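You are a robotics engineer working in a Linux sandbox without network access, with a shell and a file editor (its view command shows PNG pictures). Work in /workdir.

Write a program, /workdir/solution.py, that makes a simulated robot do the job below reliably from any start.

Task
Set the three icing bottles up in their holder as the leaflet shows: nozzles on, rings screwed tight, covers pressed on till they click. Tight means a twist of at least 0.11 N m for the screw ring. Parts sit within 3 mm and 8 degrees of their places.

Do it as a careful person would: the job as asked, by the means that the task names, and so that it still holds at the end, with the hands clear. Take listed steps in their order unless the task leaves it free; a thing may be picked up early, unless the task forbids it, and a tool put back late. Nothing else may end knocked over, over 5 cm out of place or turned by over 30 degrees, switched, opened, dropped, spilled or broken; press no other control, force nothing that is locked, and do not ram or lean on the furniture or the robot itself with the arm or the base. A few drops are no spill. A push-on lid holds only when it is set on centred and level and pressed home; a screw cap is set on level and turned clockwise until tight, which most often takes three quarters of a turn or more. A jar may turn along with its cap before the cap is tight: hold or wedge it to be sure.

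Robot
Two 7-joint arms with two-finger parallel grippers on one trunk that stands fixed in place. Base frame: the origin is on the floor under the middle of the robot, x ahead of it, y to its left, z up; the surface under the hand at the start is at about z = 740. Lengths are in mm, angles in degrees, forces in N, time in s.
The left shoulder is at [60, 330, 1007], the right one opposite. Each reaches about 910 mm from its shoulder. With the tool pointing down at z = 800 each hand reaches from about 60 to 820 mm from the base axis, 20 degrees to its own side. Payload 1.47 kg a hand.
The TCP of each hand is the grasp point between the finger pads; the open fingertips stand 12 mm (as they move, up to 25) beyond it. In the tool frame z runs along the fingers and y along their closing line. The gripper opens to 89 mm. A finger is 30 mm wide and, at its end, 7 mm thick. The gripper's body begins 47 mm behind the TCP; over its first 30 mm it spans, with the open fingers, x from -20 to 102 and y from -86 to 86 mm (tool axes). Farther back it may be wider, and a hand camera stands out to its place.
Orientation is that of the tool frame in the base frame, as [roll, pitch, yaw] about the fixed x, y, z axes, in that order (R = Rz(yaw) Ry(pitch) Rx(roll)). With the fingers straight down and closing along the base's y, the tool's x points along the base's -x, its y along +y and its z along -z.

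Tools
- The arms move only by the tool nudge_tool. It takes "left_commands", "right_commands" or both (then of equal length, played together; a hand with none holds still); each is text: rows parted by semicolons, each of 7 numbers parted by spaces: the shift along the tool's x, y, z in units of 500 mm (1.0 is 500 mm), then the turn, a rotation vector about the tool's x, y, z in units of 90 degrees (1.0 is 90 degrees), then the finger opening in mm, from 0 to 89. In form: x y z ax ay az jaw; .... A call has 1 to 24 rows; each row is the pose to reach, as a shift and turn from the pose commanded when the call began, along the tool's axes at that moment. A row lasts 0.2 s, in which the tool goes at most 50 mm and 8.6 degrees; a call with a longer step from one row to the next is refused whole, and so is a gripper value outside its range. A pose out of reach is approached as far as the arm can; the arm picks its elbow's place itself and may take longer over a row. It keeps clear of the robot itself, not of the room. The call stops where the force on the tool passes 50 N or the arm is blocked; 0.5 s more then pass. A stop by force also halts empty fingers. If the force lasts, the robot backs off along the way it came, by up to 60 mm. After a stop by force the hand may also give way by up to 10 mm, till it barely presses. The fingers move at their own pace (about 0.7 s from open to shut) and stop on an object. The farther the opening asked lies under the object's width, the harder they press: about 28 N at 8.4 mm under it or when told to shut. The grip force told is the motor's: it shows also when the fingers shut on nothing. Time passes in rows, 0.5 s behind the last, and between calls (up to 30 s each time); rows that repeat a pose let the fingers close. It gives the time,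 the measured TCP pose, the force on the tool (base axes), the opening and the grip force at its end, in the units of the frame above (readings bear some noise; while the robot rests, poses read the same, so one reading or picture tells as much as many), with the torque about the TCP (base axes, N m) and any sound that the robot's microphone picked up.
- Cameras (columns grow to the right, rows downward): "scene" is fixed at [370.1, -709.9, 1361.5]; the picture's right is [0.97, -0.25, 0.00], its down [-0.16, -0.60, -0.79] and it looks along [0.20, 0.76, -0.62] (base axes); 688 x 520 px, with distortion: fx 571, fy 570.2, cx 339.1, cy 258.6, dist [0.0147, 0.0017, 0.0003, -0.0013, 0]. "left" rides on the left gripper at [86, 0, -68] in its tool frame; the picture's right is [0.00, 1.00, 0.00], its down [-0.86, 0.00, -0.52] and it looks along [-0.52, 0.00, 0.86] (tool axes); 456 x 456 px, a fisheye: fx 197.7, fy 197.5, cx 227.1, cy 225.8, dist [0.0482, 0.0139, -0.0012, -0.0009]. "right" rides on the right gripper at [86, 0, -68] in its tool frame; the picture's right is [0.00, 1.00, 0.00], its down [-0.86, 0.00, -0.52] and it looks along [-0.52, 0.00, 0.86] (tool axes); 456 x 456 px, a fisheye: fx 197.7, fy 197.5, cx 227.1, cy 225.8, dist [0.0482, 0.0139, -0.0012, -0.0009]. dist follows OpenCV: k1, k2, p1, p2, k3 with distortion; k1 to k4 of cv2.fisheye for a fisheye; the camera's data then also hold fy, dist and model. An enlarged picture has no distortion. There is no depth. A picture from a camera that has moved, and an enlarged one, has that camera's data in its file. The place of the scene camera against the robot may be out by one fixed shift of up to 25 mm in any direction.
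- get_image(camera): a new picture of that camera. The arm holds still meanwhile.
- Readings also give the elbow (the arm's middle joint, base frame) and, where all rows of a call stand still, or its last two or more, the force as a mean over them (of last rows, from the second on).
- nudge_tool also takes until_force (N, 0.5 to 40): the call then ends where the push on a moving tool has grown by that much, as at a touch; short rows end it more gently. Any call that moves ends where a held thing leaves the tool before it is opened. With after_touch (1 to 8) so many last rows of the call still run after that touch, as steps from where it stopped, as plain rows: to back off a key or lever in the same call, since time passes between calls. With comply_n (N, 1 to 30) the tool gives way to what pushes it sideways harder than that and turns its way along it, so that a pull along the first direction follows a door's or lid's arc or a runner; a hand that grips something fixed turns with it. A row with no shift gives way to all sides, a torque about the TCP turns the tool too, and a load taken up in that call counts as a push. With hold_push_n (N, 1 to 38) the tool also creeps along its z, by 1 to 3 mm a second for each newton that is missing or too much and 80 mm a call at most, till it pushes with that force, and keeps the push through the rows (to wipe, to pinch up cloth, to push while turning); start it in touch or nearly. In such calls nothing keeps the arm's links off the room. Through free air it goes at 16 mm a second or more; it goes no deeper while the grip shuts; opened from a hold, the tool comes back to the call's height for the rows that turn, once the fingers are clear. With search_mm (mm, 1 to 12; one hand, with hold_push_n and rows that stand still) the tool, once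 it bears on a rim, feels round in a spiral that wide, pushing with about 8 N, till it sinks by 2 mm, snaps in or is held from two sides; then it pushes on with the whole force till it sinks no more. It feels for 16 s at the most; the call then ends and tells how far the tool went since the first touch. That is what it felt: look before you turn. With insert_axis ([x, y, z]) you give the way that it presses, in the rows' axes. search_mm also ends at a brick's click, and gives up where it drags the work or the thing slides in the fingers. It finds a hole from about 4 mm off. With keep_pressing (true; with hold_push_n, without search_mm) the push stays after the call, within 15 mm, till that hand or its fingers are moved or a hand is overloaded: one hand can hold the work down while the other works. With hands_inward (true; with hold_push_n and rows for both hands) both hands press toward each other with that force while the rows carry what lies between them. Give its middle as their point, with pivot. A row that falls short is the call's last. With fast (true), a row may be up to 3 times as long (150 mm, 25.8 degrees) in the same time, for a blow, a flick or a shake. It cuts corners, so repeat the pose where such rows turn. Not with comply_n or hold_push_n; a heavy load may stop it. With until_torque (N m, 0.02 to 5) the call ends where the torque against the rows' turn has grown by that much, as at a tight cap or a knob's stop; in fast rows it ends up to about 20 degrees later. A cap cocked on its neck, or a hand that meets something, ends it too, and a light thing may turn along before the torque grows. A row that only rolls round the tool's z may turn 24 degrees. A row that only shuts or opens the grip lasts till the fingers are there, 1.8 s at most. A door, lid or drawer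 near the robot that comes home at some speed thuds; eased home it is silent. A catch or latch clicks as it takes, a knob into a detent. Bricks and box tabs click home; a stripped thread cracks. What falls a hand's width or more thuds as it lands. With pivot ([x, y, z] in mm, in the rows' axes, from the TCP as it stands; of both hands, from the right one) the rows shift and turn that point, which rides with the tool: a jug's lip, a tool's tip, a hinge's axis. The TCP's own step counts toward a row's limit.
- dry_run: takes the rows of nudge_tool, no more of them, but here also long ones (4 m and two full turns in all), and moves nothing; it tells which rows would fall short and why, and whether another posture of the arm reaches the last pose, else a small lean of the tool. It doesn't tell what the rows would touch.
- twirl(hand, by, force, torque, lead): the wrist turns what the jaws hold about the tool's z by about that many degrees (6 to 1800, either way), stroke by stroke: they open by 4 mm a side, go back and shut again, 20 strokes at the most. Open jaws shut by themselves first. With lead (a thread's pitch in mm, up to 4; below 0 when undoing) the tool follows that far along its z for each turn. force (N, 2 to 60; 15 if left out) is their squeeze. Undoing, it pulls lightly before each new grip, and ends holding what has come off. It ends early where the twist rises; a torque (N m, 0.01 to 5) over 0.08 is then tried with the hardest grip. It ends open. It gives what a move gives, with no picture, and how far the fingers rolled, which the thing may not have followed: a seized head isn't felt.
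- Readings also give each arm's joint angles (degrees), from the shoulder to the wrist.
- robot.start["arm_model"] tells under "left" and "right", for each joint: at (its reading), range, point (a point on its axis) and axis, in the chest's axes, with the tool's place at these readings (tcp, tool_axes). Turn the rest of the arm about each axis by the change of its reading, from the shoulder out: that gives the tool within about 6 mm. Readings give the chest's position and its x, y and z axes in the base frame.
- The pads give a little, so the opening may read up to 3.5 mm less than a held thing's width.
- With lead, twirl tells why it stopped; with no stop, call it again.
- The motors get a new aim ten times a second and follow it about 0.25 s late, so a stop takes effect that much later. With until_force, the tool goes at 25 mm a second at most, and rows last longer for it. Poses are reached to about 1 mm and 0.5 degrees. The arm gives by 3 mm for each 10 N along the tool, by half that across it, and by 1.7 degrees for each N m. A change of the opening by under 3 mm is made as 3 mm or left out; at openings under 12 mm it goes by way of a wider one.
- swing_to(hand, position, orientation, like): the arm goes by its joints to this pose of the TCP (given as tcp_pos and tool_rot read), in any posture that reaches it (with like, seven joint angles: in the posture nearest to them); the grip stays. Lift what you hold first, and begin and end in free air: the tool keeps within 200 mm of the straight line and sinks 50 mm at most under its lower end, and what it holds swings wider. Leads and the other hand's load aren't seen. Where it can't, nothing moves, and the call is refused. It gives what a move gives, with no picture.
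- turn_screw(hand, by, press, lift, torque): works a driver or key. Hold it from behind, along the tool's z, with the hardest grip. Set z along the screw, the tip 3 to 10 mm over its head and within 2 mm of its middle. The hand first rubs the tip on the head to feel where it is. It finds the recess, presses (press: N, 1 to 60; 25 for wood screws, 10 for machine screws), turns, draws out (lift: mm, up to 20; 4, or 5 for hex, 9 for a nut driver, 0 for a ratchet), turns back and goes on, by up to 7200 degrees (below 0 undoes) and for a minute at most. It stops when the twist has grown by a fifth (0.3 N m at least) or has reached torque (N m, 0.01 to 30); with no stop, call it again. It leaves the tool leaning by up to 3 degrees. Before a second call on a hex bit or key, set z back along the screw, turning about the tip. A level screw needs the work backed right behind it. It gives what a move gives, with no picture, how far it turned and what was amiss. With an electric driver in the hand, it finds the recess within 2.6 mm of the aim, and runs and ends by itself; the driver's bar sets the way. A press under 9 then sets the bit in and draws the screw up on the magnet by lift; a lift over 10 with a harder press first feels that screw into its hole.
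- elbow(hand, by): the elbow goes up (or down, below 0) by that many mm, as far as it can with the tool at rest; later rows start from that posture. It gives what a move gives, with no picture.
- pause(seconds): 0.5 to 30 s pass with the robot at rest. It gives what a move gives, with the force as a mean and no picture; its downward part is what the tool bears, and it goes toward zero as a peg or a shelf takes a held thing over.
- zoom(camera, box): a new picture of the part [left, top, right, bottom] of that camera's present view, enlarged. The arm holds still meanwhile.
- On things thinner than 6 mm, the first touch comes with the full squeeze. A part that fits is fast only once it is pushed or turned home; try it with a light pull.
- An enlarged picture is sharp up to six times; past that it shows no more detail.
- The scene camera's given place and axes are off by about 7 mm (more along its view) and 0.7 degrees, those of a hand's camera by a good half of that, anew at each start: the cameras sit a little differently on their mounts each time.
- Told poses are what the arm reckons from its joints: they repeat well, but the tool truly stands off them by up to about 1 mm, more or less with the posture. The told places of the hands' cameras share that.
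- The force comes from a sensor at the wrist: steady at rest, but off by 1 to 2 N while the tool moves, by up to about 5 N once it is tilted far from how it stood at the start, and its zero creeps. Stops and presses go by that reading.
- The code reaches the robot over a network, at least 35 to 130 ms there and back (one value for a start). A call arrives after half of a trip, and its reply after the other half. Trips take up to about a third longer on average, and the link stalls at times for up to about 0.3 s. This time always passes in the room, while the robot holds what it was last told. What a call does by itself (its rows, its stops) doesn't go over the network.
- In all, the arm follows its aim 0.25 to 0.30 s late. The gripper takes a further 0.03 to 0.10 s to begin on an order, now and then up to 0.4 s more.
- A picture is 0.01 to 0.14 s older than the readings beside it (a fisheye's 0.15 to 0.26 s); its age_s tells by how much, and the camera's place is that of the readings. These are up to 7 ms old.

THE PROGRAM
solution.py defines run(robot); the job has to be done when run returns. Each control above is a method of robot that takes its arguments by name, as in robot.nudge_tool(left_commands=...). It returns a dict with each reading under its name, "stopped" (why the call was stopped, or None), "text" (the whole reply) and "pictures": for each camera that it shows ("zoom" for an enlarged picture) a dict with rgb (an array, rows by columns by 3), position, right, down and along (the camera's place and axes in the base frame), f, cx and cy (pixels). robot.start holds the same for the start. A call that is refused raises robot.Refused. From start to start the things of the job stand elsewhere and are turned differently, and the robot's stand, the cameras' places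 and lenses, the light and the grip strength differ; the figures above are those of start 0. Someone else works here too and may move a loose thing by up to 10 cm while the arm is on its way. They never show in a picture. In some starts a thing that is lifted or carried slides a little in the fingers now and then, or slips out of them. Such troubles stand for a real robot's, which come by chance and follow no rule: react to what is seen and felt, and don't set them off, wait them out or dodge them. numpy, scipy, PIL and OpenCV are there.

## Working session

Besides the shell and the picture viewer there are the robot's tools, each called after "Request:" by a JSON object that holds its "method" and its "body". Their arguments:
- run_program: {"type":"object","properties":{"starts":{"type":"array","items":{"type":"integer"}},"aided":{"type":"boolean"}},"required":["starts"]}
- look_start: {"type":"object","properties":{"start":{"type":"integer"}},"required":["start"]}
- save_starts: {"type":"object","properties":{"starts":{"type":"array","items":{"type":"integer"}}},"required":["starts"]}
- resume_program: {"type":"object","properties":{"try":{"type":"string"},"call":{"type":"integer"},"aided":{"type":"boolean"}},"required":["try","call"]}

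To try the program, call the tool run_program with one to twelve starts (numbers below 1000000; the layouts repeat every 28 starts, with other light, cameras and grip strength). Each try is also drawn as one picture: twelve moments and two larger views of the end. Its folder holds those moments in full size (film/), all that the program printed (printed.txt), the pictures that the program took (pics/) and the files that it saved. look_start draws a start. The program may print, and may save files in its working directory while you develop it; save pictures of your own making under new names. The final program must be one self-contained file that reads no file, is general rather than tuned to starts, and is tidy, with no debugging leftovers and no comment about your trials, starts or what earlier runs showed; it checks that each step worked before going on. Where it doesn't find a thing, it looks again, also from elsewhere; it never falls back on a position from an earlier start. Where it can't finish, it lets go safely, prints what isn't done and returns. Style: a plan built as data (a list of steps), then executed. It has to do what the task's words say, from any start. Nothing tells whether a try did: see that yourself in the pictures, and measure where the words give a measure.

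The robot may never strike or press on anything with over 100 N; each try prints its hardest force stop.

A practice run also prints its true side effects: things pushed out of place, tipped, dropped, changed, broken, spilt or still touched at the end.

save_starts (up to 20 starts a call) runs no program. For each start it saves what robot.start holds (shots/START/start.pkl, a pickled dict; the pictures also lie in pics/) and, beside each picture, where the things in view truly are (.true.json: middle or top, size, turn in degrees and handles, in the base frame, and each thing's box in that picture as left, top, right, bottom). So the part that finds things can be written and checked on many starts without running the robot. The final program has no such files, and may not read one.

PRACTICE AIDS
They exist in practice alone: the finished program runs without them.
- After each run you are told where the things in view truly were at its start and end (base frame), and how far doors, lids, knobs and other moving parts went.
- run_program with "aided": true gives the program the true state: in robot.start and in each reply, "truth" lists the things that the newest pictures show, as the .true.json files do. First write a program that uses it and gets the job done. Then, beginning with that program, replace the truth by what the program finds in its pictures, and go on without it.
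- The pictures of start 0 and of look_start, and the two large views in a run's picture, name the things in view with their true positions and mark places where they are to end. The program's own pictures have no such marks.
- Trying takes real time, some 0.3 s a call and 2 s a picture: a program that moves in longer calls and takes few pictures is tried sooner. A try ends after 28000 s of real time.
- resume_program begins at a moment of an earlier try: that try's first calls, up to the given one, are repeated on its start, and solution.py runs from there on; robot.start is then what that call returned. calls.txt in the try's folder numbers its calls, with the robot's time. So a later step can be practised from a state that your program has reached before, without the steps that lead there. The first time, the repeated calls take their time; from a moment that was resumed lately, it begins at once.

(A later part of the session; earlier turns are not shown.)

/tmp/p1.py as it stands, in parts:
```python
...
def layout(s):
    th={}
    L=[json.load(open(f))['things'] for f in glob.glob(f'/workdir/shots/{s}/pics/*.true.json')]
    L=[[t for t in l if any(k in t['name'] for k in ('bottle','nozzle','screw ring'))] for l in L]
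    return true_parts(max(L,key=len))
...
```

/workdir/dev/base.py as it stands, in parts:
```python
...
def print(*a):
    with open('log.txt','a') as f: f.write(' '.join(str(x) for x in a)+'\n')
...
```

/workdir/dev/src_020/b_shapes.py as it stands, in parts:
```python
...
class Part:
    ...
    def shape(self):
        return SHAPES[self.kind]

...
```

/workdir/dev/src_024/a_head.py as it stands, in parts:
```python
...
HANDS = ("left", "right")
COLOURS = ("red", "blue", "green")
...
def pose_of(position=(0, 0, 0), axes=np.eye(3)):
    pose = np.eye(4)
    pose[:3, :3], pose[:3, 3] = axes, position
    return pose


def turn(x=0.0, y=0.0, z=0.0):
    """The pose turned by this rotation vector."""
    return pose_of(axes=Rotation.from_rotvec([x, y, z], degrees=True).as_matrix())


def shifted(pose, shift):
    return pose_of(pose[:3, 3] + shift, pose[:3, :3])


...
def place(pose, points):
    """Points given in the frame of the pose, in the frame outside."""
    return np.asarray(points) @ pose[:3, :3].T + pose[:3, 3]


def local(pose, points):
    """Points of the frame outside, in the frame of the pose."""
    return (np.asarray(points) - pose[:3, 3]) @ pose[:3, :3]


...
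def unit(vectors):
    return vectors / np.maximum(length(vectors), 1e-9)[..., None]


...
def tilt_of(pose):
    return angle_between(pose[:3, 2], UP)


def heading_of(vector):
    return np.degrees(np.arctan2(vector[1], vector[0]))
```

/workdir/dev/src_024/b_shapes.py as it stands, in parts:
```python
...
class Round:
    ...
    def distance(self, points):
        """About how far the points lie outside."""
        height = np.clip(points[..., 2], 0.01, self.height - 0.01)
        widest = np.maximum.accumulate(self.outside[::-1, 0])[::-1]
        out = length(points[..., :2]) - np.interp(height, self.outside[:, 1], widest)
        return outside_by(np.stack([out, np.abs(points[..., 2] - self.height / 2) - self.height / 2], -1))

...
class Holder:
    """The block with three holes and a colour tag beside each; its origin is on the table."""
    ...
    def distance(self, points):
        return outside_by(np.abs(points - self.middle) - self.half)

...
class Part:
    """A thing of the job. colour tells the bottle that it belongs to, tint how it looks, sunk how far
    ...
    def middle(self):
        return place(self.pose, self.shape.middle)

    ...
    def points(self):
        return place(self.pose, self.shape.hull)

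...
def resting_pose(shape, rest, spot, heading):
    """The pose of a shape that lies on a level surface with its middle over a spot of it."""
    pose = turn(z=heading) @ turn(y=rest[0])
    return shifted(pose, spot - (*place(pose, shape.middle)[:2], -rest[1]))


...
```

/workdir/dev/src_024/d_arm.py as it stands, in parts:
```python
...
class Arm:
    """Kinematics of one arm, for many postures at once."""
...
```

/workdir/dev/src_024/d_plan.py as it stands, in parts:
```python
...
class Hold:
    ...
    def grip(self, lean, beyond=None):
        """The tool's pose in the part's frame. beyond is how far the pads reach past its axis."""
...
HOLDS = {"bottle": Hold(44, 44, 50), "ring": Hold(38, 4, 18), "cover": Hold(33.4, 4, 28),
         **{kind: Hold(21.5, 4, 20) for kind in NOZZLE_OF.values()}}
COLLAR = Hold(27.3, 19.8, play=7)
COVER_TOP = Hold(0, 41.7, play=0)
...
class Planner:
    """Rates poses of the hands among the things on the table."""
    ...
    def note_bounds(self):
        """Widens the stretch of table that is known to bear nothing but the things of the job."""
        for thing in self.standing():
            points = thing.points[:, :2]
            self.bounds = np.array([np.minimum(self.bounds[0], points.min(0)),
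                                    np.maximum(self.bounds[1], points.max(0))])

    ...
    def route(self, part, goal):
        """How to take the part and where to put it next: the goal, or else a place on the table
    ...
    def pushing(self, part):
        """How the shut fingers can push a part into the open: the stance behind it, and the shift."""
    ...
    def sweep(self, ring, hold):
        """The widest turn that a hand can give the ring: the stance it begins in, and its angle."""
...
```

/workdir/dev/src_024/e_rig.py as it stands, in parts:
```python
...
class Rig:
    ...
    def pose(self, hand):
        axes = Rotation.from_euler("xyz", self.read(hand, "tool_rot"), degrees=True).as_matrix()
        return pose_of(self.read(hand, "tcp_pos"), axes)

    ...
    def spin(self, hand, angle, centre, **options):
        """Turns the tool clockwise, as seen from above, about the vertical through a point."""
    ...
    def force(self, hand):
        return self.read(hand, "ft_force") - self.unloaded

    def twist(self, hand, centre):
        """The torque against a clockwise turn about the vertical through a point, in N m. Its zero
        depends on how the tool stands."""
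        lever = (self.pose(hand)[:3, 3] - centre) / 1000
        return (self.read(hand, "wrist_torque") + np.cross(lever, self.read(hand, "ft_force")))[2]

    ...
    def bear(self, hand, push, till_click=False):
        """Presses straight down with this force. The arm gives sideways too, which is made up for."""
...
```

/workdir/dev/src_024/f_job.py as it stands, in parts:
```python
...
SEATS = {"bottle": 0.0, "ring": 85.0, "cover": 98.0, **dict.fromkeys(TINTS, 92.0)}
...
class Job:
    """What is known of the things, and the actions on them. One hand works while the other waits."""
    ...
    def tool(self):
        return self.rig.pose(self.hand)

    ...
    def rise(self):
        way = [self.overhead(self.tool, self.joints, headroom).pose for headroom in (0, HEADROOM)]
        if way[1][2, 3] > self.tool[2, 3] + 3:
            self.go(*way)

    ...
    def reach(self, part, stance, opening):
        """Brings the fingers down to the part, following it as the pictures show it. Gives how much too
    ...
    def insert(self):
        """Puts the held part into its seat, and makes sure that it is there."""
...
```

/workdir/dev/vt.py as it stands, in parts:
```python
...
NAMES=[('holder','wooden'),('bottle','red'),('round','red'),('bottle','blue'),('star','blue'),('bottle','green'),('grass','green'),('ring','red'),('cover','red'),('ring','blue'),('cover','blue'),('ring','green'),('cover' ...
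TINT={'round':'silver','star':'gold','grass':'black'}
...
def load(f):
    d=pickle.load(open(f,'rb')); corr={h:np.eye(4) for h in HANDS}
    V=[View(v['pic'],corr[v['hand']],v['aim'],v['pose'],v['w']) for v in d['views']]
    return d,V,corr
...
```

```bash
cd /workdir && cat dev/wrap.py | cut -c1-220; cat dev/build.py
```

```text
# ======== dev only ========
import pickle as _pk, time as _tm, traceback as _tb
RESUME = __RESUME__
STOP_AT = __STOP__
_log = open("log.txt", "w", buffering=1)
_G = dict(n=0, t=0.0, depth=0, looks=0, job=None, truth=None, cmd={})
def _L(*a): print("  " * _G["depth"] + " ".join(str(x) for x in a), file=_log)
def _r(v, n=1): return np.round(np.asarray(v, float), n).tolist()
_ORDER = [("holder", "wooden"), ("bottle", "red"), ("round", "red"), ("bottle", "blue"), ("star", "blue"), ("bottle", "green"), ("grass", "green"),
          ("ring", "red"), ("cover", "red"), ("ring", "blue"), ("cover", "blue"), ("ring", "green"), ("cover", "green")]
def _true_near(part):
    key = {"holder": "holder", "bottle": "icing bottle", "ring": "screw ring", "cover": "nozzle cover"}.get(part.kind, part.kind + " nozzle")
    th = [t for t in (_G["truth"] or []) if key in t["name"]]
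    if not th or part.pose is None: return ""
    t = min(th, key=lambda t: length(np.array(t["centre"]) - part.middle))
    return f"err={_r(part.middle - t['centre'])} ttilt={t.get('tilt')}"
class _Robot:
    def __init__(s, robot): s._r = robot; s.start = robot.start; s.Refused = robot.Refused
    def __getattr__(s, name):
        def f(**k):
            try: r = getattr(s._r, name)(**k)
            except s.Refused as e:
                _L("REFUSED", name, e, k); raise
            _G["n"] += 1; _G["t"] = r.get("time", _G["t"])
            if "truth" in r: _G["truth"] = r["truth"]
            h = k.get("hand") or ("left" if "left_commands" in k else "right" if "right_commands" in k else None)
            if h:
                rows = k.get(h + "_commands", "")
                last = [float(v) for v in rows.split(";")[-1].split()] if rows else None
                opt = {a: b for a, b in k.items() if not a.endswith("commands") and a not in ("hand", "position", "orientation", "like", "insert_axis")}
                _L(f"#{_G['n']} {_G['t']:.1f} {name[:5]} {h[0]}", f"n={rows.count(';') + 1} d={_r(np.array(last[:3]) * 500)} a={_r(np.array(last[3:6]) * 90)} j={last[6]:.0f}" if rows else f"to={_r(k['position'])} like={[
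                   "p=", r[h + "_tcp_pos"], r[h + "_tool_rot"], "F=", r[h + "_ft_force"], "T=", r[h + "_wrist_torque"], "w=", r[h + "_grip_width"], r[h + "_finger_force"], "q=", [round(v) for v in r[h + "_joint angles"]]
                   ("STOP " + r["stopped"][:90]) if r.get("stopped") else "", ("HEARD " + str(r["heard"])) if r.get("heard") else "")
                if "search_mm" in k: _L("TEXT", r["text"][:400].replace("\n", " | "), {a: b for a, b in r.items() if not a.startswith(("left_", "right_", "chest", "text", "truth", "pictures"))})
            return r
        return f
def _state(job):
    rig = job.rig
    return dict(parts=[(p.pose, p.mounted, p.fastened, p.missed_at, p.sunk, p.lost_at) for p in job.planner.things], bounds=job.planner.bounds, corr=rig.corrections, jaws=rig.jaws,
                held=job.planner.things.index(job.held) if job.held else None, grip=job.grip, hand=job.hand, flags=(job.surveys, job.surveyed, job.inspected),
                state={k: v for k, v in rig.state.items() if k != "pictures"}, start=_G["start"], n=_G["n"], unloaded=rig.unloaded)
def _restore(job, d):
    for p, v in zip(job.planner.things, d["parts"]): p.pose, p.mounted, p.fastened, p.missed_at, p.sunk, p.lost_at = (*v, None)[:6]
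    job.planner.bounds = d["bounds"]; job.rig.jaws = d["jaws"]; job.rig.state.update(d["state"]); job.rig.unloaded = np.ravel(d["unloaded"])[:3]
    for h in HANDS: job.rig.corrections[h][:] = d["corr"][h]
    job.held = None if d["held"] is None else job.planner.things[d["held"]]; job.grip = d["grip"]; job.hand = d["hand"]
    job.surveys, job.surveyed, job.inspected = d["flags"]
class _Stop(BaseException): pass
def _trace(cls, name, after=None, save=False, quiet=False):
    old = getattr(cls, name)
    def f(self, *a, **k):
        if save and _G["depth"] == 0:
            _pk.dump(_state(self), open(f"state{_G['n']:04d}.pkl", "wb"))
            if STOP_AT and STOP_AT in f"{name} {a[0] if a else ''}": raise _Stop
        label = f"{name}({', '.join(str(x) for x in a if isinstance(x, (Part, int, float)) and (name != 'refind' or isinstance(x, Part)))})"
        if not quiet: _L(("== " if _G["depth"] == 0 else "") + label, f"[call {_G['n']}, t={_G['t']:.0f}]" if _G["depth"] == 0 else "")
        before = a[0].pose if a and isinstance(a[0], Part) else self.held.pose if getattr(self, "held", None) else None
        _G["depth"] += 1
        try: out = old(self, *a, **k)
        except Trouble as e:
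            _L("TROUBLE in", label, e, _G.get("like") if quiet else ""); raise
        finally: _G["depth"] -= 1
        if after: _L("->", label, after(self, a, out, before))
        return out
    setattr(cls, name, f)
_support = support
def support(*a, **k):
    v = _support(*a, **k); _G["like"] = round(float(v), 2); return v
_refit = refit
def refit(*a):
    v = _refit(*a); _G["like"] = round(float(v[0]), 2); return v
_look = Rig.look
def _look2(self, hand, point, radius):
    v = _look(self, hand, point, radius); _G["looks"] += 1; _G["view"] = v
    pic = dict(self.reply["pictures"]["zoom"]); pic["rgb"] = cv2.imencode(".png", pic["rgb"])[1]
    _pk.dump(dict(pic=pic, hand=hand, aim=point, pose=self.pose(hand), w=self.read(hand, "grip_width"), job=_state(_G["job"]), truth=_G["truth"]), open(f"view{_G['n']:04d}.pkl", "wb"))
    _L(f"#{_G['n']} look {hand[0]} r={radius:.0f} px={v.pixel:.2f} age={pic.get('age_s')}")
    return v
Rig.look = _look2
for _n in ("mount", "screw", "press", "inspect", "take_stock", "withdraw"): _trace(Job, _n, save=True)
_trace(Job, "survey", save=True, after=lambda s, a, o, b: "".join(f"\n      {p} {None if p.pose is None else (_r(p.middle), round(tilt_of(p.pose)))} m={p.mounted} {_true_near(p)}" for p in s.planner.things))
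_trace(Job, "take", after=lambda s, a, o, b: f"{_true_near(a[0])} tilt={tilt_of(a[0].pose):.1f} corr={_r(s.rig.corrections[s.hand][:3, 3])}")
_trace(Planner, "low_way", quiet=True, after=lambda s, a, o, b: o and [round(p[2, 3]) for p in o[::3]])
_trace(Planner, "arm_clear", quiet=True, after=lambda s, a, o, b: o)
for _n in ("let_go", "insert", "lay_down", "shove", "release", "park", "carry", "track_down"): _trace(Job, _n)
_trace(Job, "settle", after=lambda s, a, o, b: o, quiet=True)
_trace(Job, "stroke", after=lambda s, a, o, b: f"torque {o:.3f}", quiet=True)
_trace(Planner, "pushing", quiet=True, after=lambda s, a, o, b: f"{o[0].hand} cost={o[0].cost:.0f} lean={180 - tilt_of(o[0].pose):.0f} shift={_r(o[1])}")
_trace(Job, "perches", quiet=True, after=lambda s, a, o, b: f"{o} mounted={a[0].mounted} like={_G['like']} tilt={o and _r(tilt_of(a[0].pose))} {_true_near(a[0])}")
_trace(Job, "reach", after=lambda s, a, o, b: f"high by {o:.1f}")
_trace(Job, "lower", after=lambda s, a, o, b: f"gap {o:.1f}", quiet=True)
_trace(Job, "click_home", after=lambda s, a, o, b: a[0].fastened, quiet=True)
_trace(Job, "refind", quiet=True, after=lambda s, a, o, b: f"like={_G['like']} moved={_r(a[0].pose[:3, 3] - b[:3, 3])} {_true_near(a[0])}")
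_trace(Job, "sits", quiet=True, after=lambda s, a, o, b: f"{o} like={_G['like']} off={o and _r(a[0].pose[:3, 3] - s.seat(a[0])[:3, 3])} {_true_near(a[0])}")
_trace(Job, "refit_held", quiet=True, after=lambda s, a, o, b: f"sup={support(s.held.shape, s.held.pose, [a[0]]):.2f} moved={_r(s.held.pose[:3, 3] - b[:3, 3])} tool={_r((s.held.middle - place(b, s.held.shape.middle)) @ s
_trace(Planner, "route", quiet=True, after=lambda s, a, o, b: o and f"{o[0].hand} cost={o[0].cost:.0f} lean={180 - tilt_of(o[0].pose):.0f} direct={o[1] is a[1]}")
_trace(Planner, "sweep", quiet=True, after=lambda s, a, o, b: f"{o[0].hand} cost={o[0].cost:.0f} lean={180 - tilt_of(o[0].pose):.0f} angle={o[1]}")
_init = Job.__init__
def _init2(self, robot):
    _G["job"] = self
    if RESUME:
        d = _pk.load(open(RESUME, "rb")); now = robot.start; robot.start = _G["start"] = d["start"]; _G["n"] = d["n"]
        _init(self, robot); _restore(self, d); self.rig.state.update({k: v for k, v in now.items() if k != "pictures"})
    else:
        st = dict(robot.start); st["pictures"] = {h: {**st["pictures"][h], "rgb": [0] * len(st["pictures"][h]["rgb"])} for h in HANDS}; _G["start"] = st
        _init(self, robot)
Job.__init__ = _init2
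_run = run
def run(robot):
    t = _tm.time()
    try: _run(_Robot(robot))
    except _Stop: _L("stopped as asked")
    except Exception: _L(_tb.format_exc()); raise
    finally: _L(f"END calls={_G['n']} sim={_G['t']:.0f} real={_tm.time() - t:.0f}")
"""build.py [final] [resume=PATH] [stop=TEXT] [extra=FILE]"""
import sys,glob
a=dict((x.split('=',1)+[True])[:2] for x in sys.argv[1:])
s=''.join(open(f).read() for f in sorted(glob.glob('/workdir/src/[a-z]_*.py')))
if 'final' not in a:
    if 'extra' in a: s+='\n\n'+open(a['extra']).read()
    s+=open('/workdir/dev/wrap.py').read().replace('__RESUME__',repr(a.get('resume'))).replace('__STOP__',repr(a.get('stop')))
open('/workdir/solution.py','w').write(s); compile(s,'s','exec'); print(len(s.splitlines()),'lines')
```

```bash
cd /workdir && cat > dev/undo.py <<'EOF'
def run(robot):
    job = Job(robot)
    for colour in COLOURS:
        ring = job.stacks[colour][2]
        stance, angle = job.planner.sweep(ring, COLLAR)
        job.reach(ring, stance, COLLAR.opening)
        job.rig.spin(job.hand, 40, ring.middle)
        job.rig.grip(job.hand, 0)
        zero = job.rig.twist(job.hand, ring.middle)
        job.rig.bear(job.hand, 32)
        out = [round(job.rig.twist(job.hand, ring.middle) - zero, 3)]
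        for i in range(14):
            job.rig.spin(job.hand, -2, ring.middle)
            out.append((round(heading_of(job.tool[:3, 1])), round(job.rig.twist(job.hand, ring.middle) - zero, 2), round(job.rig.force(job.hand)[2])))
        job.rig.bear(job.hand, 0)
        job.rig.grip(job.hand, COLLAR.opening)
        print(colour, str(out).replace('np.float64',''), 'open', round(job.rig.twist(job.hand, ring.middle) - zero, 3))
        job.rise()
EOF
grep -n "^== mount(red cover)" runs/024_start85/log.txt runs/024_start81/log.txt; ls runs/024_start85/state03*
```

```text
runs/024_start85/log.txt:628:== mount(red cover) [call 384, t=591]
runs/024_start81/log.txt:612:== mount(red cover) [call 364, t=579]
runs/024_start85/state0310.pkl
runs/024_start85/state0327.pkl
runs/024_start85/state0384.pkl
```

```bash
cd /workdir && python3 dev/build.py resume=/workdir/runs/024_start85/state0384.pkl extra=dev/undo.py
```

```text
1895 lines
```

Request:
{"method": "resume_program", "body": {"try": "024_start85", "call": 384, "aided": true}}

```text
start 85: the program ran to its end; ended at 674 s after 87 calls; force stops 0; side effects: none; picture: runs/025_start85/film.png
truly, at the start (base frame, mm): bottle holder middle [648.0, -85.0, 755.0], turned -90.0 degrees; icing bottle middle [353.0, 107.0, 791.0], turned 120.0 degrees; round nozzle middle [471.0, 150.0, 758.0], turned -74.0 degrees; icing bottle middle [566.0, 88.0, 791.0], turned 111.0 degrees; star nozzle middle [775.0, -10.0, 759.0], turned 76.0 degrees; icing bottle middle [764.0, 117.0, 791.0], turned 53.0 degrees; grass nozzle middle [661.0, -310.0, 756.0], turned 64.0 degrees; screw ring middle [521.0, -125.0, 753.0], turned -102.0 degrees; nozzle cover middle [466.0, -279.0, 756.0], turned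 154.0 degrees; screw ring middle [496.0, -210.0, 753.0], turned 84.0 degrees; nozzle cover middle [479.0, 60.0, 756.0], turned -154.0 degrees; screw ring middle [768.0, -69.0, 753.0], turned -102.0 degrees; nozzle cover middle [558.0, -232.0, 756.0], turned 69.0 degrees; stitch wheel middle [568.0, -428.0, 763.0], turned -90.0 degrees; wavy wheel middle [658.0, -428.0, 763.0], turned -90.0 degrees; edge wheel middle [568.0, -512.0, 763.0], turned -90.0 degrees
truly, at the end (base frame, mm): bottle holder middle [647.0, -86.0, 755.0], turned -90.0 degrees; icing bottle middle [647.0, -1.0, 797.0], turned -129.0 degrees; round nozzle middle [648.0, -1.0, 856.0], turned 157.0 degrees; icing bottle middle [648.0, -86.0, 797.0], turned 49.0 degrees; star nozzle middle [648.0, -86.0, 857.0], turned -84.0 degrees; icing bottle middle [648.0, -170.0, 797.0], turned -126.0 degrees; grass nozzle middle [648.0, -170.0, 854.0], turned -130.0 degrees; screw ring middle [647.0, -1.0, 837.0], turned 75.0 degrees; nozzle cover middle [466.0, -279.0, 756.0], turned 154.0 degrees; screw ring middle [648.0, -86.0, 837.0], turned 54.0 degrees; nozzle cover middle [477.0, 63.0, 756.0], turned 142.0 degrees; screw ring middle [648.0, -170.0, 837.0], turned 131.0 degrees; nozzle cover middle [558.0, -232.0, 756.0], turned 69.0 degrees; piping leaflet middle [932.0, -85.0, 873.0], turned -90.0 degrees; wavy wheel middle [658.0, -428.0, 763.0], turned -90.0 degrees; stitch wheel middle [568.0, -428.0, 763.0], turned -90.0 degrees
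red [(-0.045), (61, (-0.16), 30), (63, (-0.16), 30), (65, (-0.17), 30), (67, (-0.18), 30), (69, (-0.21), 30), (71, (-0.17), 30), (73, (-0.18), 30), (76, (-0.16), 30), (77, (-0.17), 30), (79, (-0.16), 30), (81, (-0.12), 30), (83, (-0.12), 30), (85, (-0.1), 30), (88, (-0.1), 30)] open -0.001
blue [(0.009), (52, (-0.12), 29), (54, (-0.1), 29), (56, (-0.14), 29), (57, (-0.15), 29), (59, (-0.15), 29), (61, (-0.15), 29), (64, (-0.18), 29), (65, (-0.16), 29), (67, (-0.15), 29), (69, (-0.13), 29), (71, (-0.17), 30), (74, (-0.12), 29), (76, (-0.12), 29), (78, (-0.1), 29)] open -0.001
green [(0.002), (41, (-0.15), 30), (43, (-0.17), 30), (45, (-0.18), 30), (47, (-0.19), 30), (49, (-0.17), 30), (51, (-0.15), 30), (53, (-0.16), 30), (55, (-0.15), 30), (57, (-0.14), 30), (59, (-0.14), 30), (62, (-0.11), 30), (64, (-0.12), 30), (65, (-0.09), 29), (68, (-0.1), 30)] open -0.011
```

```bash
cd /workdir && cat dev/p1.py | cut -c1-240; echo -----; cat dev/p2.py | cut -c1-240; echo ----; cat dev/vt.py | cut -c1-240; ls shots | wc -l
```

```text
sys_path=__import__('sys').path.insert(0,'/workdir/dev')
from vt import *
def layout(s):
    th={}
    L=[json.load(open(f))['things'] for f in glob.glob(f'/workdir/shots/{s}/pics/*.true.json')]
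    L=[[t for t in l if any(k in t['name'] for k in ('bottle','nozzle','screw ring'))] for l in L]
    return true_parts(max(L,key=len))
SEAT={'bottle':0,'ring':85,'cover':97,'round':92,'star':92,'grass':92}
def lean(p): return int(round(np.degrees(np.arctan2(p[2,0],-p[2,2]))))
def sim(s,P):
    st=pickle.load(open(f'shots/{s}/start.pkl','rb')); pl=Planner({h:Arm(h,st) for h in HANDS},P); pl.note_bounds(); o=[]; t=time.time()
    for kinds in (('bottle',),('round','star','grass'),('ring',),('cover',)):
        for p in P:
            if p.kind not in kinds: continue
            goal=pose_of(place(P[0].pose,Holder.holes[p.colour]+(0,0,SEAT[p.kind])))
            for leg in range(3):
                try: tk,to=pl.carry(p,goal)
                except Trouble as e: o.append(f'FAIL {p}'); break
                put=pl.putting(tk.hand,p,np.linalg.inv(p.pose)@tk.pose,to)
                o.append(f"{p.kind[0]}{tk.hand[0].upper()}{lean(tk.pose)}"+(f">{lean(put.pose)}/{put.joints[5]:.0f}" if p.kind=='cover' else '')+f":{tk.cost:.0f}"+('' if to is goal else '*')); p.pose=to
                if to is goal: break
            p.pose=goal
            if p.kind=='ring':
                try: stn,a=pl.sweep(p,HOLDS['ring']); o.append(f'[{stn.hand[0].upper()}{lean(stn.pose)},{a}]')
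                except Trouble: o.append('FAILSWEEP')
                p.pose=shifted(goal,(0,0,-7.5))
    print(s,' '.join(o),f'{time.time()-t:.0f}s',flush=True)
if __name__=='__main__':
  for s in map(int,sys.argv[1:]):
    try: P=layout(s)
    except AssertionError: print(s,'skip'); continue
    sim(s,P)
-----
sys_path=__import__('sys').path.insert(0,'/workdir/dev')
from vt import *
exec(open('/tmp/p1.py').read().split('def sim')[0].split('from vt import *')[1])
def sim(s,P):
    st=pickle.load(open(f'shots/{s}/start.pkl','rb')); pl=Planner({h:Arm(h,st) for h in HANDS},P); pl.note_bounds(); o=[]; t=time.time()
    for kinds in (('bottle',),('round','star','grass'),('ring',),('cover',)):
        for p in P:
            if p.kind not in kinds: continue
            goal=pose_of(place(P[0].pose,Holder.holes[p.colour]+(0,0,SEAT[p.kind])))
            for leg in range(3):
                try: tk,to=pl.route(p,goal)
                except (Trouble,TypeError) as e: o.append(f'FAIL {p}'); break
                g=np.linalg.inv(p.pose)@tk.pose; put=pl.putting(tk.hand,p,g,to)
                w=pl.low_way(tk,replace(put,pose=shifted(put.pose,(HOVERS[p.kind]-SEATS[p.kind] if to is goal else 20)*UP)),p)
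                hs=None if w is None else [place(x@np.linalg.inv(g),p.shape.rims[0])[:,2].min()-740 for x in w]
                o.append(f"{p.kind[0]}{tk.hand[0].upper()}{lean(tk.pose)}"+f":{tk.cost:.0f}"+('' if to is goal else '*')+('(swing)' if w is None else f"({len(w)};{hs[0]:.0f},{max(hs):.0f})")); p.pose=to
                if to is goal: break
            p.pose=goal
            if p.kind=='ring': p.pose=shifted(goal,(0,0,-7.5))
    print(s,' '.join(o),f'{time.time()-t:.0f}s',flush=True)
for s in map(int,sys.argv[1:]):
    try: P=layout(s)
    except AssertionError: print(s,'skip'); continue
    sim(s,P)
----
"""offline helpers"""
import sys,pickle,json,glob,time,numpy as np,cv2,types
from PIL import Image
S=types.ModuleType('S'); sys.modules['S']=S
exec(compile(''.join(open(f).read() for f in sorted(glob.glob('/workdir/src/[a-z]_*.py'))),'sol','exec'),S.__dict__)
from S import *
NAMES=[('holder','wooden'),('bottle','red'),('round','red'),('bottle','blue'),('star','blue'),('bottle','green'),('grass','green'),('ring','red'),('cover','red'),('ring','blue'),('cover','blue'),('ring','green'),('cover','green')]
TINT={'round':'silver','star':'gold','grass':'black'}
def true_parts(things):
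    th=[t for t in things if any(k in t['name'] for k in ('bottle','nozzle','screw ring'))]; assert len(th)==13,len(th)
    out=[]
    for (k,c),t in zip(NAMES,th):
        p=Part(k,c,TINT.get(k,c)); ce=np.array(t['centre'])
        if k=='holder': p.pose=pose_of((ce[0],ce[1],740))@turn(z=t['yaw'])
        else:
            T=turn(z=t['yaw'])@turn(y=t['tilt']); p.pose=shifted(T,ce-place(T,p.shape.middle))
            if t['tilt']==0 and ce[2]<793: p.pose[2,3]=740
            if k=='cover' and t['tilt']>80: p.pose=resting_pose(p.shape,p.shape.rests[0],ce,t['yaw'])
        out.append(p)
    return out
def load(f):
    d=pickle.load(open(f,'rb')); corr={h:np.eye(4) for h in HANDS}
    V=[View(v['pic'],corr[v['hand']],v['aim'],v['pose'],v['w']) for v in d['views']]
    return d,V,corr
def overlay(view,parts,sc=2,crop=None):
    im=cv2.resize((255*(view.rgb/255.)**.8).astype(np.uint8),None,fx=sc,fy=sc,interpolation=cv2.INTER_CUBIC)
    cs,_=cv2.findContours(cv2.resize((view.clear<.5).astype(np.uint8),None,fx=sc,fy=sc,interpolation=0),cv2.RETR_LIST,cv2.CHAIN_APPROX_NONE); cv2.drawContours(im,cs,-1,(0,255,255),1)
    for p in parts:
        L=outline(p.shape,p.pose,view,[o for o in parts if o is not p])
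        for u in view.project(L.points): cv2.circle(im,tuple(int(round(((v+.5)*sc-.5)*16)) for v in u),16,(255,0,255),-1,cv2.LINE_AA,4)
    return im
def sheet(ims,cols,name='/tmp/m.png'):
    h=max(i.shape[0] for i in ims); w=max(i.shape[1] for i in ims); W=np.zeros((h*((len(ims)+cols-1)//cols),w*cols,3),np.uint8)
    for k,i in enumerate(ims): W[h*(k//cols):h*(k//cols)+i.shape[0],w*(k%cols):w*(k%cols)+i.shape[1]]=i
    Image.fromarray(W).save(name)
def cshow(corr): return ' '.join(f"{h[0]}:{np.round(c[:3,3],1)}{np.round(Rotation.from_matrix(c[:3,:3]).as_rotvec(degrees=True),2)}" for h,c in corr.items())
np.set_printoptions(suppress=True,linewidth=200)
def lview(run,n):
    """(view, job-like) for a logged look"""
    d=pickle.load(open(glob.glob(f'/workdir/runs/{run}/view{n:04d}.pkl')[0],'rb')); st=d['job']
    pic=dict(d['pic']); pic['rgb']=cv2.imdecode(pic['rgb'],1)
    v=View(pic,st['corr'][d['hand']],d['aim'],d['pose'],d['w'])
    return v,ljob(st),d
def ljob(st):
    if isinstance(st,str): st=pickle.load(open(glob.glob('/workdir/runs/'+st)[0],'rb'))
    job=Job(types.SimpleNamespace(start=st['start']))
    for p,x in zip(job.planner.things,st['parts']): p.pose,p.mounted,p.fastened,p.missed_at,p.sunk,p.lost_at=(*x,TRAVEL.get(p.kind,0)*x[2],None)[:6] if len(x)==4 else (*x,None)[:6]
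    job.planner.bounds=st['bounds']; job.rig.jaws=st['jaws']; job.rig.state.update(st['state'])
    for h in HANDS: job.rig.corrections[h][:]=st['corr'][h]
    job.held=None if st['held'] is None else job.planner.things[st['held']]; job.grip=st['grip']; job.hand=st['hand']
    job.surveys,job.surveyed,job.inspected=st['flags']
    return job
28
```

```bash
cd /workdir && cat > /tmp/l1.py <<'EOF'
import sys; sys.path.insert(0,'/workdir/dev')
from p1 import *
for s in range(28):
    try: P=layout(s)
    except AssertionError: print(s,'skip'); continue
    L=[t for f in glob.glob(f'/workdir/shots/{s}/pics/*.true.json') for t in json.load(open(f))['things'] if 'leaflet' in t['name']]
    lf=np.array(L[0]['centre']) if L else None
    M=np.array([p.middle for p in P[1:]])
    gap=min(a.shape.distance(local(a.pose,b.points)).min() for a in P for b in P if a is not b)
    gh=min(P[0].shape.distance(local(P[0].pose,b.points)).min() for b in P[1:])
    ref=lf[:2] if L else np.zeros(2)
    print(s,'leaf',lf,'holder rel',np.round(P[0].middle[:2]-ref),round(heading_of(P[0].pose[:3,0])),'parts rel x',np.round(M[:,0].min()-ref[0]),np.round(M[:,0].max()-ref[0]),'y',np.round(M[:,1].min()-ref[1]),np.round(M[:,1].max()-ref[1]),'gap %.0f gh %.0f'%(gap,gh), 'tilts',[round(tilt_of(p.pose)) for p in P[7:]])
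EOF
python3 /tmp/l1.py
```

```text
0 leaf None holder rel [583. -33.] -77 parts rel x 359.0 716.0 y -331.0 227.0 gap 34 gh 34 tilts [0, 96, 0, 96, 0, 96]
1 leaf None holder rel [648. -85.] -90 parts rel x 353.0 775.0 y -310.0 150.0 gap 28 gh 29 tilts [0, 96, 0, 96, 0, 96]
2 leaf None holder rel [607.  10.] -89 parts rel x 409.0 730.0 y -239.0 272.0 gap 20 gh 20 tilts [0, 96, 0, 96, 0, 96]
3 leaf None holder rel [593. -41.] -93 parts rel x 376.0 732.0 y -217.0 213.0 gap 31 gh 31 tilts [0, 96, 0, 96, 0, 96]
4 leaf None holder rel [658.   4.] -88 parts rel x 410.0 769.0 y -235.0 256.0 gap 28 gh 28 tilts [0, 96, 0, 96, 0, 96]
5 leaf None holder rel [474.  21.] -44 parts rel x 399.0 817.0 y -197.0 279.0 gap 34 gh 36 tilts [0, 96, 0, 96, 0, 96]
6 leaf None holder rel [590. -51.] -92 parts rel x 364.0 718.0 y -251.0 215.0 gap 34 gh 41 tilts [0, 96, 0, 96, 0, 96]
7 leaf None holder rel [519. 165.] 8 parts rel x 339.0 777.0 y -173.0 273.0 gap 32 gh 32 tilts [0, 96, 0, 96, 0, 96]
8 leaf None holder rel [674. -96.] -90 parts rel x 425.0 788.0 y -336.0 159.0 gap 28 gh 28 tilts [0, 96, 0, 96, 0, 96]
9 leaf None holder rel [482.  51.] 160 parts rel x 444.0 763.0 y -316.0 182.0 gap 31 gh 31 tilts [0, 96, 0, 96, 0, 96]
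10 leaf None holder rel [657. -23.] 96 parts rel x 467.0 778.0 y -216.0 247.0 gap 23 gh 24 tilts [0, 96, 0, 96, 0, 96]
11 leaf None holder rel [642.  19.] -84 parts rel x 425.0 765.0 y -242.0 259.0 gap 22 gh 22 tilts [0, 96, 0, 96, 0, 96]
12 leaf None holder rel [638. -99.] -9 parts rel x 344.0 724.0 y -337.0 145.0 gap 23 gh 38 tilts [0, 96, 0, 96, 0, 96]
13 leaf None holder rel [619. 107.] 92 parts rel x 381.0 721.0 y -233.0 291.0 gap 21 gh 21 tilts [0, 96, 0, 96, 0, 96]
14 leaf None holder rel [651.  50.] -89 parts rel x 343.0 783.0 y -192.0 252.0 gap 24 gh 24 tilts [0, 96, 0, 96, 0, 96]
15 leaf None holder rel [643.  68.] -95 parts rel x 387.0 775.0 y -182.0 324.0 gap 34 gh 34 tilts [0, 96, 0, 96, 0, 96]
16 leaf None holder rel [673. -74.] -93 parts rel x 357.0 769.0 y -294.0 164.0 gap 20 gh 25 tilts [0, 96, 0, 96, 0, 96]
17 leaf None holder rel [649.  90.] -93 parts rel x 446.0 770.0 y -136.0 357.0 gap 27 gh 34 tilts [0, 96, 0, 96, 0, 96]
18 leaf None holder rel [567.  52.] 93 parts rel x 376.0 720.0 y -285.0 239.0 gap 36 gh 39 tilts [0, 96, 0, 96, 0, 96]
19 leaf None holder rel [413. 113.] 93 parts rel x 445.0 754.0 y -135.0 378.0 gap 32 gh 66 tilts [0, 96, 0, 96, 0, 96]
20 leaf None holder rel [614. -47.] -86 parts rel x 321.0 736.0 y -219.0 217.0 gap 40 gh 40 tilts [0, 96, 0, 96, 0, 96]
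21 leaf None holder rel [403.  26.] 165 parts rel x 411.0 674.0 y -185.0 330.0 gap 32 gh 44 tilts [0, 96, 0, 96, 0, 96]
22 leaf None holder rel [659. -17.] -92 parts rel x 365.0 774.0 y -243.0 262.0 gap 24 gh 24 tilts [0, 96, 0, 96, 0, 96]
23 leaf None holder rel [598.  65.] -90 parts rel x 369.0 699.0 y -155.0 275.0 gap 29 gh 29 tilts [0, 96, 0, 96, 0, 96]
24 leaf None holder rel [595. -23.] -88 parts rel x 302.0 740.0 y -217.0 190.0 gap 21 gh 30 tilts [0, 96, 0, 96, 0, 96]
25 leaf None holder rel [588.   9.] -86 parts rel x 327.0 752.0 y -232.0 240.0 gap 27 gh 30 tilts [0, 96, 0, 96, 0, 96]
26 leaf None holder rel [737.  89.] 5 parts rel x 468.0 812.0 y -160.0 335.0 gap 30 gh 45 tilts [0, 96, 0, 96, 0, 96]
27 leaf None holder rel [531.  14.] 154 parts rel x 407.0 772.0 y -242.0 243.0 gap 34 gh 53 tilts [0, 96, 0, 96, 0, 96]
```

```bash
cd /workdir && cat > dev/p4.py <<'EOF'
"""p4.py first last : plans random layouts offline"""
import sys; sys.path.insert(0,'/workdir/dev')
from vt import *
def make(seed):
    r=np.random.default_rng(seed); dx=r.choice([0,50]); dy=r.choice([-100,-50,0,50,100])
    lo,hi=np.array([285+dx,-300+dy]),np.array([785+dx,300+dy]); P=[]
    for k,c in NAMES:
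        p=Part(k,c,TINT.get(k,c))
        for _ in range(5000):
            s=r.uniform(lo,hi)
            if k=='holder':
                if r.random()<.35: p.pose=pose_of((r.uniform(570,625)+dx,dy+r.uniform(-25,25),740))@turn(z=r.choice([-90,90])+r.uniform(-12,12))
                else: p.pose=pose_of((*s,740))@turn(z=r.uniform(0,360))
            else: p.pose=resting_pose(p.shape,p.shape.rests[0],np.array([*s,740]),r.uniform(0,360))
            q=p.points[:,:2]
            if (q>lo).all() and (q<hi).all() and all(o.shape.distance(local(o.pose,p.points)).min()>20 for o in P): break
        P.append(p)
    return P
def sim(seed):
    P=make(seed); st=pickle.load(open(f'shots/{seed%28}/start.pkl','rb')); pl=Planner({h:Arm(h,st) for h in HANDS},P); pl.note_bounds(); o=[]; t=time.time()
    for kinds in (('bottle',),('round','star','grass'),('ring',),('cover',)):
        for p in P:
            if p.kind not in kinds: continue
            goal=pose_of(place(P[0].pose,Holder.holes[p.colour]+(0,0,SEATS[p.kind]))); s=p.kind[0]; at=np.round(p.middle[:2])
            for leg in range(5):
                way=pl.route(p,goal)
                if way:
                    p.pose=way[1]; s+=f"{way[0].hand[0].upper()}{way[0].cost:.0f}"
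                    if way[1] is goal: break
                    s+='*'
                else:
                    try: stn,sh=pl.pushing(p); p.pose=shifted(p.pose,sh-5*unit(sh)); s+='>'
                    except Trouble: s+=f' FAIL({p} {at})'; break
            else: s+=f' LOOP({p} {at})'
            p.pose=goal
            for hold in {'ring':(HOLDS['ring'],COLLAR),'cover':(COVER_TOP,)}.get(p.kind,()):
                try: stn,a=pl.sweep(p,hold); s+='' if a>250 else f'[{180-tilt_of(stn.pose):.0f},{a}]'
                except Trouble: s+=' FAILSWEEP'
                if p.kind=='ring': p.pose=shifted(goal,(0,0,-7.5))
            o.append(s)
    print(seed,np.round(P[0].middle[:2]),round(heading_of(P[0].pose[:3,0])),' '.join(o),f'{time.time()-t:.0f}s',flush=True)
if __name__=='__main__':
    for s in range(int(sys.argv[1]),int(sys.argv[2])): sim(s)
EOF
export OMP_NUM_THREADS=1; (python3 dev/p4.py 0 60 > /tmp/p4a.txt 2>&1 &); (python3 dev/p4.py 60 120 > /tmp/p4b.txt 2>&1 &); sleep 400; cat /tmp/p4a.txt /tmp/p4b.txt | cut -c1-220
```

```text
0 [665.  71.] 96 bL5 bL4 bR9 rR6 sL5 gL5 rL7 rL6 rL5 cR13 cL12 cR11 18s
1 [497. 197.] -162 bL5 bL3 bR4 rL5 sL9 gL6 rL5 rR7 rR6 cR11 cR10 cR12 19s
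2 [653. -39.] 79 bR3 bR4 bR6 rR5 sR5 gL6 rL10 rR7 rR9 cR22 cR13 c>L16 42s
3 [ 660. -119.] -90 bR4 bR7 bR3 rR12 sR7 gR8 rR7 rL9 rR5 cR10 cR18 cL12 15s
4 [653.  94.] 82 bL6 bL4 bL4 rR9 sL5 gL5 rL8 rL6 rL6 cR13 cR14 cR16 17s
5 [623.  94.] 79 bL3 bL5 bL3 rL7 sL5 gR12 rL10 rL17 rL11 cL14 cR11 cL16 17s
6 [457. -79.] -5 bL3 bL4 bL3 rR5 sR5 gR5 rL5 rR8 rL6 cL11 cR17 cR13 18s
7 [637.  69.] 98 bL7 bL5 bL3 rR5 sL5 gL5 rR9 rL6 rL5 cL13 cR12 cR13 19s
8 [531. -87.] 39 bR3 bR3 bL4 rR5 sR6 gR5 rR5 rL11 rL6 cR10 cR11 cR10 18s
9 [428. 162.] -102 bL5 bR4 bL3 rL5 sL5 gL5 rL5 rR6 rR6 cL14 cR14 cL17 17s
10 [648.  82.] -82 bL3 bL5 bL5 rL5 sR8 gL13 rL9 rL8 rL7 cR11 cL13 cL11 16s
11 [578. -79.] 81 bR7 bR4 bR3 rR5 sR5 gR6 rR6 rR7 rL6 cR11 cR10 cR13 18s
12 [639. -63.] 81 bL7 bR4 bL5 rR5 sR9 gR9 rR5 rR6 rL10 cR16 cR11 cR10 15s
13 [624. 122.] 78 bR5 bL5 bL3 rL8 sL5 gL6 rL8 rL9 rL10 cR10 cR10 cL6*R11 33s
14 [465. 222.] -129 bL3 bL5 bL4 rL8 sL8 gR5 rL6 rL8 rR7 cL14 cR13 cR10 17s
15 [651.  32.] 86 bL6 bL4 bL3 rR5 sL9 gR10 rR6 rR7 rL5 cL10 cR11 cR10 17s
16 [654. -24.] -82 bL5 bR5 bR4 rR7 sR10 gR6 rL7 rR7 rR10 cL16 cL11 cL11 18s
17 [415. 135.] 77 bL3 bR5 bL3 rR5 sL6 gR10 rR5 rL7 rL7 cL9 cR12 cL12 17s
18 [673. -47.] 92 bR3 bR5 bL5 rL8 sR6 gL6 rR6 rR7 rL7 cR14 cL12*R11 cR13 30s
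19 [637.  11.] 91 bL5 bL5 bL3 rR7 sL6 gL5 rR11 rL6 rL17 cR14 cL12 cR13 18s
60 [601. -36.] -88 bR4 bL4 bR3 rL5 sR5 gR8 rL5 rR7 rR5 cR10 cR13 cL12 19s
61 [628.  51.] -154 bR7 bR6 bR3 rL7 sR8 gL5 rL8 rL10 rR5 cR16 cR16 cR10 19s
62 [608.  71.] -81 bR6 bL3 bL5 rL5 sL6 gL5 rL5 rL6 rR7 cR11 cR11 cL10 17s
63 [593.  24.] 90 bR3 bR5 bR6 rR5 sR6 gL6 rL7 rR6 rR7 cL11 cL25 cL13 17s
64 [667.  79.] -87 bL3 bL6 bR5 rL7 sL5 gL7 rL6 rR17 rL8 cR12 c>L19*R11 cL10 60s
65 [622. -95.] -101 bR4 bR4 bR3 rL6 sR5 gR11 rR7 rR6 rL11 cL11 cL17 cR18 19s
66 [628.  88.] 84 bL4 bL3 bL7 rR5 sL6 gL5 rL6 rL6 rL9 cL12 cR11 cR16 18s
67 [653.  -3.] 87 bR4 bR5 bR6 rL10 sR6 gL5 rR6 rR22 rR9 cL11 cR14 cR10 18s
68 [593.   4.] -80 bR5 bL3 bR3 rL5 sL6 gR5 rR7 rL7 rR6 cR15 cL11 cL26 16s
69 [548. 219.] 172 bL5 bR7 bL3 rL5 sL5 gR7 rL5 rR10 rL5 cR10 cR18 cR12 16s
70 [ 697. -157.] -93 bR5 bR4 bR4 rR6 sR5 gR5 rR32 rL12 rR12 cR10 cR13 cR12 20s
71 [599. 107.] 74 bL3 bL5 bL6 rR5 sR8 gL8 rR7 rL9 rL9 cR10 cR10 cR12 17s
72 [659.  91.] -101 bL4 bL4 bR5 rL5 sR10 gL7 rL5 rL6 rR7 cL12 cR11 cL11 18s
73 [ 487. -139.] 79 bL6 bL4 bR3 rR5 sR5 gL5 rL7 rR8 rR6 cR12 cR10 cL10 18s
74 [545. 206.] -157 bR9 bL4 bL6 rL5 sL5 gL7 rL9 rL6 rL6 cR13 cL16 cL10 18s
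75 [629. -36.] 89 bR3 bR4 bR7 rR7 sR5 gL5 rR5 rR8 rL5 cR16 cL14 cL30 17s
76 [489. 137.] 80 bR3 bL5 bL3 rL6 sL10 gL6 rR7 rL7 rL6 cL13 cL15 cR14 17s
77 [588.  45.] -100 bL3 bR5 bL3 rR7 sL5 gR5 rL8 rR6 rL11 cR11 cL12 cL11 16s
78 [652.   9.] -96 bL4 bR5 bR9 rL5 sL6 gR6 rL8 rL8 rR6 cL17 cR12 cL13 18s
79 [575.  81.] -93 bL5 bR6 bR4 rL6 sR8 gL11 rL6 rL8 rL6 cR10 cL12 cR21 18s
```

```bash
cd /workdir && cat dev/odd.py | cut -c1-220; echo; cat dev/odd2.py | cut -c1-220
```

```text
_SIG = {0: [583.0, -33.0], 1: [648.0, -85.0], 2: [607.0, 10.0], 3: [593.0, -41.0], 4: [658.0, 4.0], 5: [474.0, 21.0], 6: [590.0, -51.0], 7: [519.0, 165.0], 8: [674.0, -96.0], 9: [482.0, 51.0], 10: [657.0, -23.0], 11: [64
_TESTS = {
 1: {"red bottle": "lie", "star nozzle": "lie", "red ring": "lie"},
 2: {"round nozzle": "lie", "grass nozzle": "top", "blue cover": "upright"},
 3: {"green bottle": "lie", "red ring": "top", "red cover": "beside"},
 4: {"grass nozzle": "lie", "blue ring": "beside", "green cover": "top upright"},
 5: {"round nozzle": "beside", "blue cover": "top"},
 6: {"green ring": "upside", "round nozzle": "top"},
 7: {"star nozzle": "lie", "red cover": "upside"},
 8: {"blue bottle": "lie beside", "green ring": "lie beside"},
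}
_pending = None
_mount0 = Job.mount
def _odd_mount(self, part):
    """Sets a part down gently in an odd place and forgets where, to try the search and the recovery."""
    global _pending
    if _pending is None:
        layout = min(_SIG, key=lambda k: length(self.holder.middle[:2] - _SIG[k]))
        _pending = dict(_TESTS.get(layout, {})); _L("LAYOUT", layout, _pending)
    test = part.pose is not None and _pending.pop(str(part), None)
    if not test: return _mount0(self, part)
    pl, rests = self.planner, part.shape.rests
    rest = (next(r for r in rests if 20 < r[0] < 160) if "lie" in test or "upside" in test else next(r for r in rests if r[0] == 0) if "upright" in test else rests[0])
    if "lie" in test and part.kind in TINTS: rest = (62, 2 - place(turn(y=62), part.shape.hull)[:, 2].min())
    def put(spots, rest):
        for spot in spots:
            for goal in pl.stopovers(part, spot, [rest]):
                if min(t.shape.distance(local(t.pose, place(goal, part.shape.hull))).min() for t in pl.standing(part)) < -0.5: continue
                st = pl.transfer(part, goal)
                if np.isfinite(st.cost):
                    self.take(part, st); self.lay_down(goal); return True
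        _L("ODD: no way")
    if "top" in test:
        spots = place(self.holder.pose, [(x, y, 30) for x, y in ((42, 26), (-42, 26), (42, -26), (-42, -26), (42, 30), (-42, 30), (42, -30), (-42, -30), (42, 0), (-42, 0), (114, 30), (-114, 30), (114, -30), (-114, -30))]
    else:
        spots = list(pl.free_spots(part, 4))
    _L("ODD", part, test)
    if test != "beside": put(spots, rest)
    if "upside" in test: put(list(pl.free_spots(part, 4)), next(r for r in rests if r[0] == 180))
    if "beside" in test:
        def outlets(part):
            for heading in range(0, 360, 10):
                steps = np.outer(range(0, 401, 4), turn(z=heading)[:3, 0])
                gaps = np.array([t.shape.distance(local(t.pose, part.points + steps[:, None])).min(1) for t in pl.standing(part)])
                hit = np.flatnonzero(gaps.min(0) < 4)
                if len(hit) and hit[0] > 1 and gaps[:, hit[0]].argmin() == 0:
                    yield heading, hit[0] / 3, steps[[*range(0, hit[0], 5), hit[0]]]
        pl.outlets = outlets
        try: self.shove(part)
        finally: del pl.outlets
    part.lose(); self.surveyed = False
Job.mount = _odd_mount


_SIG = {0: [583.0, -33.0], 1: [648.0, -85.0], 2: [607.0, 10.0], 3: [593.0, -41.0], 4: [658.0, 4.0], 5: [474.0, 21.0], 6: [590.0, -51.0], 7: [519.0, 165.0], 8: [674.0, -96.0], 9: [482.0, 51.0], 10: [657.0, -23.0], 11: [64
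_TESTS = {
 2: {"grass nozzle": "top", "blue cover": "upright"},
 4: {"star nozzle": "top", "green cover": "top upright"},
 6: {"round nozzle": "top", "blue ring": "top"},
}
_pending = None
_mount0 = Job.mount
def _odd_mount(self, part):
    """Sets a part down gently in an odd place and forgets where, to try the search and the recovery."""
    global _pending
    if _pending is None:
        layout = min(_SIG, key=lambda k: length(self.holder.middle[:2] - _SIG[k]))
        _pending = dict(_TESTS.get(layout, {})); _L("LAYOUT", layout, _pending)
    test = part.pose is not None and _pending.pop(str(part), None)
    if not test: return _mount0(self, part)
    pl, rests = self.planner, part.shape.rests
    rest = (next(r for r in rests if 20 < r[0] < 160) if "lie" in test or "upside" in test else next(r for r in rests if r[0] == 0) if "upright" in test else rests[0])
    if "lie" in test and part.kind in TINTS: rest = (62, 2 - place(turn(y=62), part.shape.hull)[:, 2].min())
    def put(spots, rest):
        for spot in spots:
            for goal in pl.stopovers(part, spot, [rest]):
                if min(t.shape.distance(local(t.pose, place(goal, part.shape.hull))).min() for t in pl.standing(part)) < -0.5: continue
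                st = pl.transfer(part, goal)
                if np.isfinite(st.cost):
                    self.take(part, st); self.lay_down(goal); return True
        _L("ODD: no way")
    if "top" in test:
        spots = place(self.holder.pose, [(x, y, 30) for x, y in ((42, 26), (-42, 26), (42, -26), (-42, -26), (42, 30), (-42, 30), (42, -30), (-42, -30), (42, 0), (-42, 0), (114, 30), (-114, 30), (114, -30), (-114, -30))]
    else:
        spots = list(pl.free_spots(part, 4))
    _L("ODD", part, test)
    if test != "beside": put(spots, rest)
    if "upside" in test: put(list(pl.free_spots(part, 4)), next(r for r in rests if r[0] == 180))
    if "beside" in test:
        def outlets(part):
            for heading in range(0, 360, 10):
                steps = np.outer(range(0, 401, 4), turn(z=heading)[:3, 0])
                gaps = np.array([t.shape.distance(local(t.pose, part.points + steps[:, None])).min(1) for t in pl.standing(part)])
                hit = np.flatnonzero(gaps.min(0) < 4)
                if len(hit) and hit[0] > 1 and gaps[:, hit[0]].argmin() == 0:
                    yield heading, hit[0] / 3, steps[[*range(0, hit[0], 5), hit[0]]]
        pl.outlets = outlets
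        try: self.shove(part)
        finally: del pl.outlets
    part.lose(); self.surveyed = False
Job.mount = _odd_mount
_survey0 = Job.survey
def _leaf_survey(self):
    if not self.surveys and not RESUME:
        hand = "left"; lens, camera = self.rig.lenses[hand], self.rig.pose(hand) @ self.rig.mounts[hand]
        ray = local(camera, np.array([930.0, 0, 920])); a = np.arctan2(length(ray[:2]), ray[2]); a *= 1 + sum(k * a ** (2 * i + 2) for i, k in enumerate(lens["dist"]))
        c = np.clip(lens["f"] * a * unit(ray[:2]) + (lens["cx"], lens["cy"]), 75, 456 - 75)
        pic = self.rig.call("zoom", camera=hand, box=[int(v) for v in (*c - 75, *c + 75)])["pictures"]["zoom"]
        cv2.imwrite("leaflet_view.png", pic["rgb"][..., ::-1])
    _survey0(self)
Job.survey = _leaf_survey
```

```bash
cd /workdir && python3 - <<'EOF'
import glob,cv2,numpy as np
fs=sorted(glob.glob('runs/022_start*/leaflet_view.png')); print(fs)
ims=[cv2.resize(cv2.imread(f),(456,456)) for f in fs]
for f,i in zip(fs,ims): cv2.putText(i,f[9:16],(5,20),0,.7,(0,255,255),2)
while len(ims)%4: ims.append(np.zeros_like(ims[0]))
cv2.imwrite('/tmp/m.png',np.vstack([np.hstack(ims[i:i+4]) for i in range(0,len(ims),4)]))
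EOF
```

```text
['runs/022_start65/leaflet_view.png', 'runs/022_start66/leaflet_view.png', 'runs/022_start67/leaflet_view.png', 'runs/022_start68/leaflet_view.png', 'runs/022_start69/leaflet_view.png', 'runs/022_start70/leaflet_view.png', 'runs/022_start71/leaflet_view.png', 'runs/022_start72/leaflet_view.png', 'runs/022_start82/leaflet_view.png', 'runs/022_start86/leaflet_view.png', 'runs/022_start88/leaflet_view.png', 'runs/022_start90/leaflet_view.png']
```

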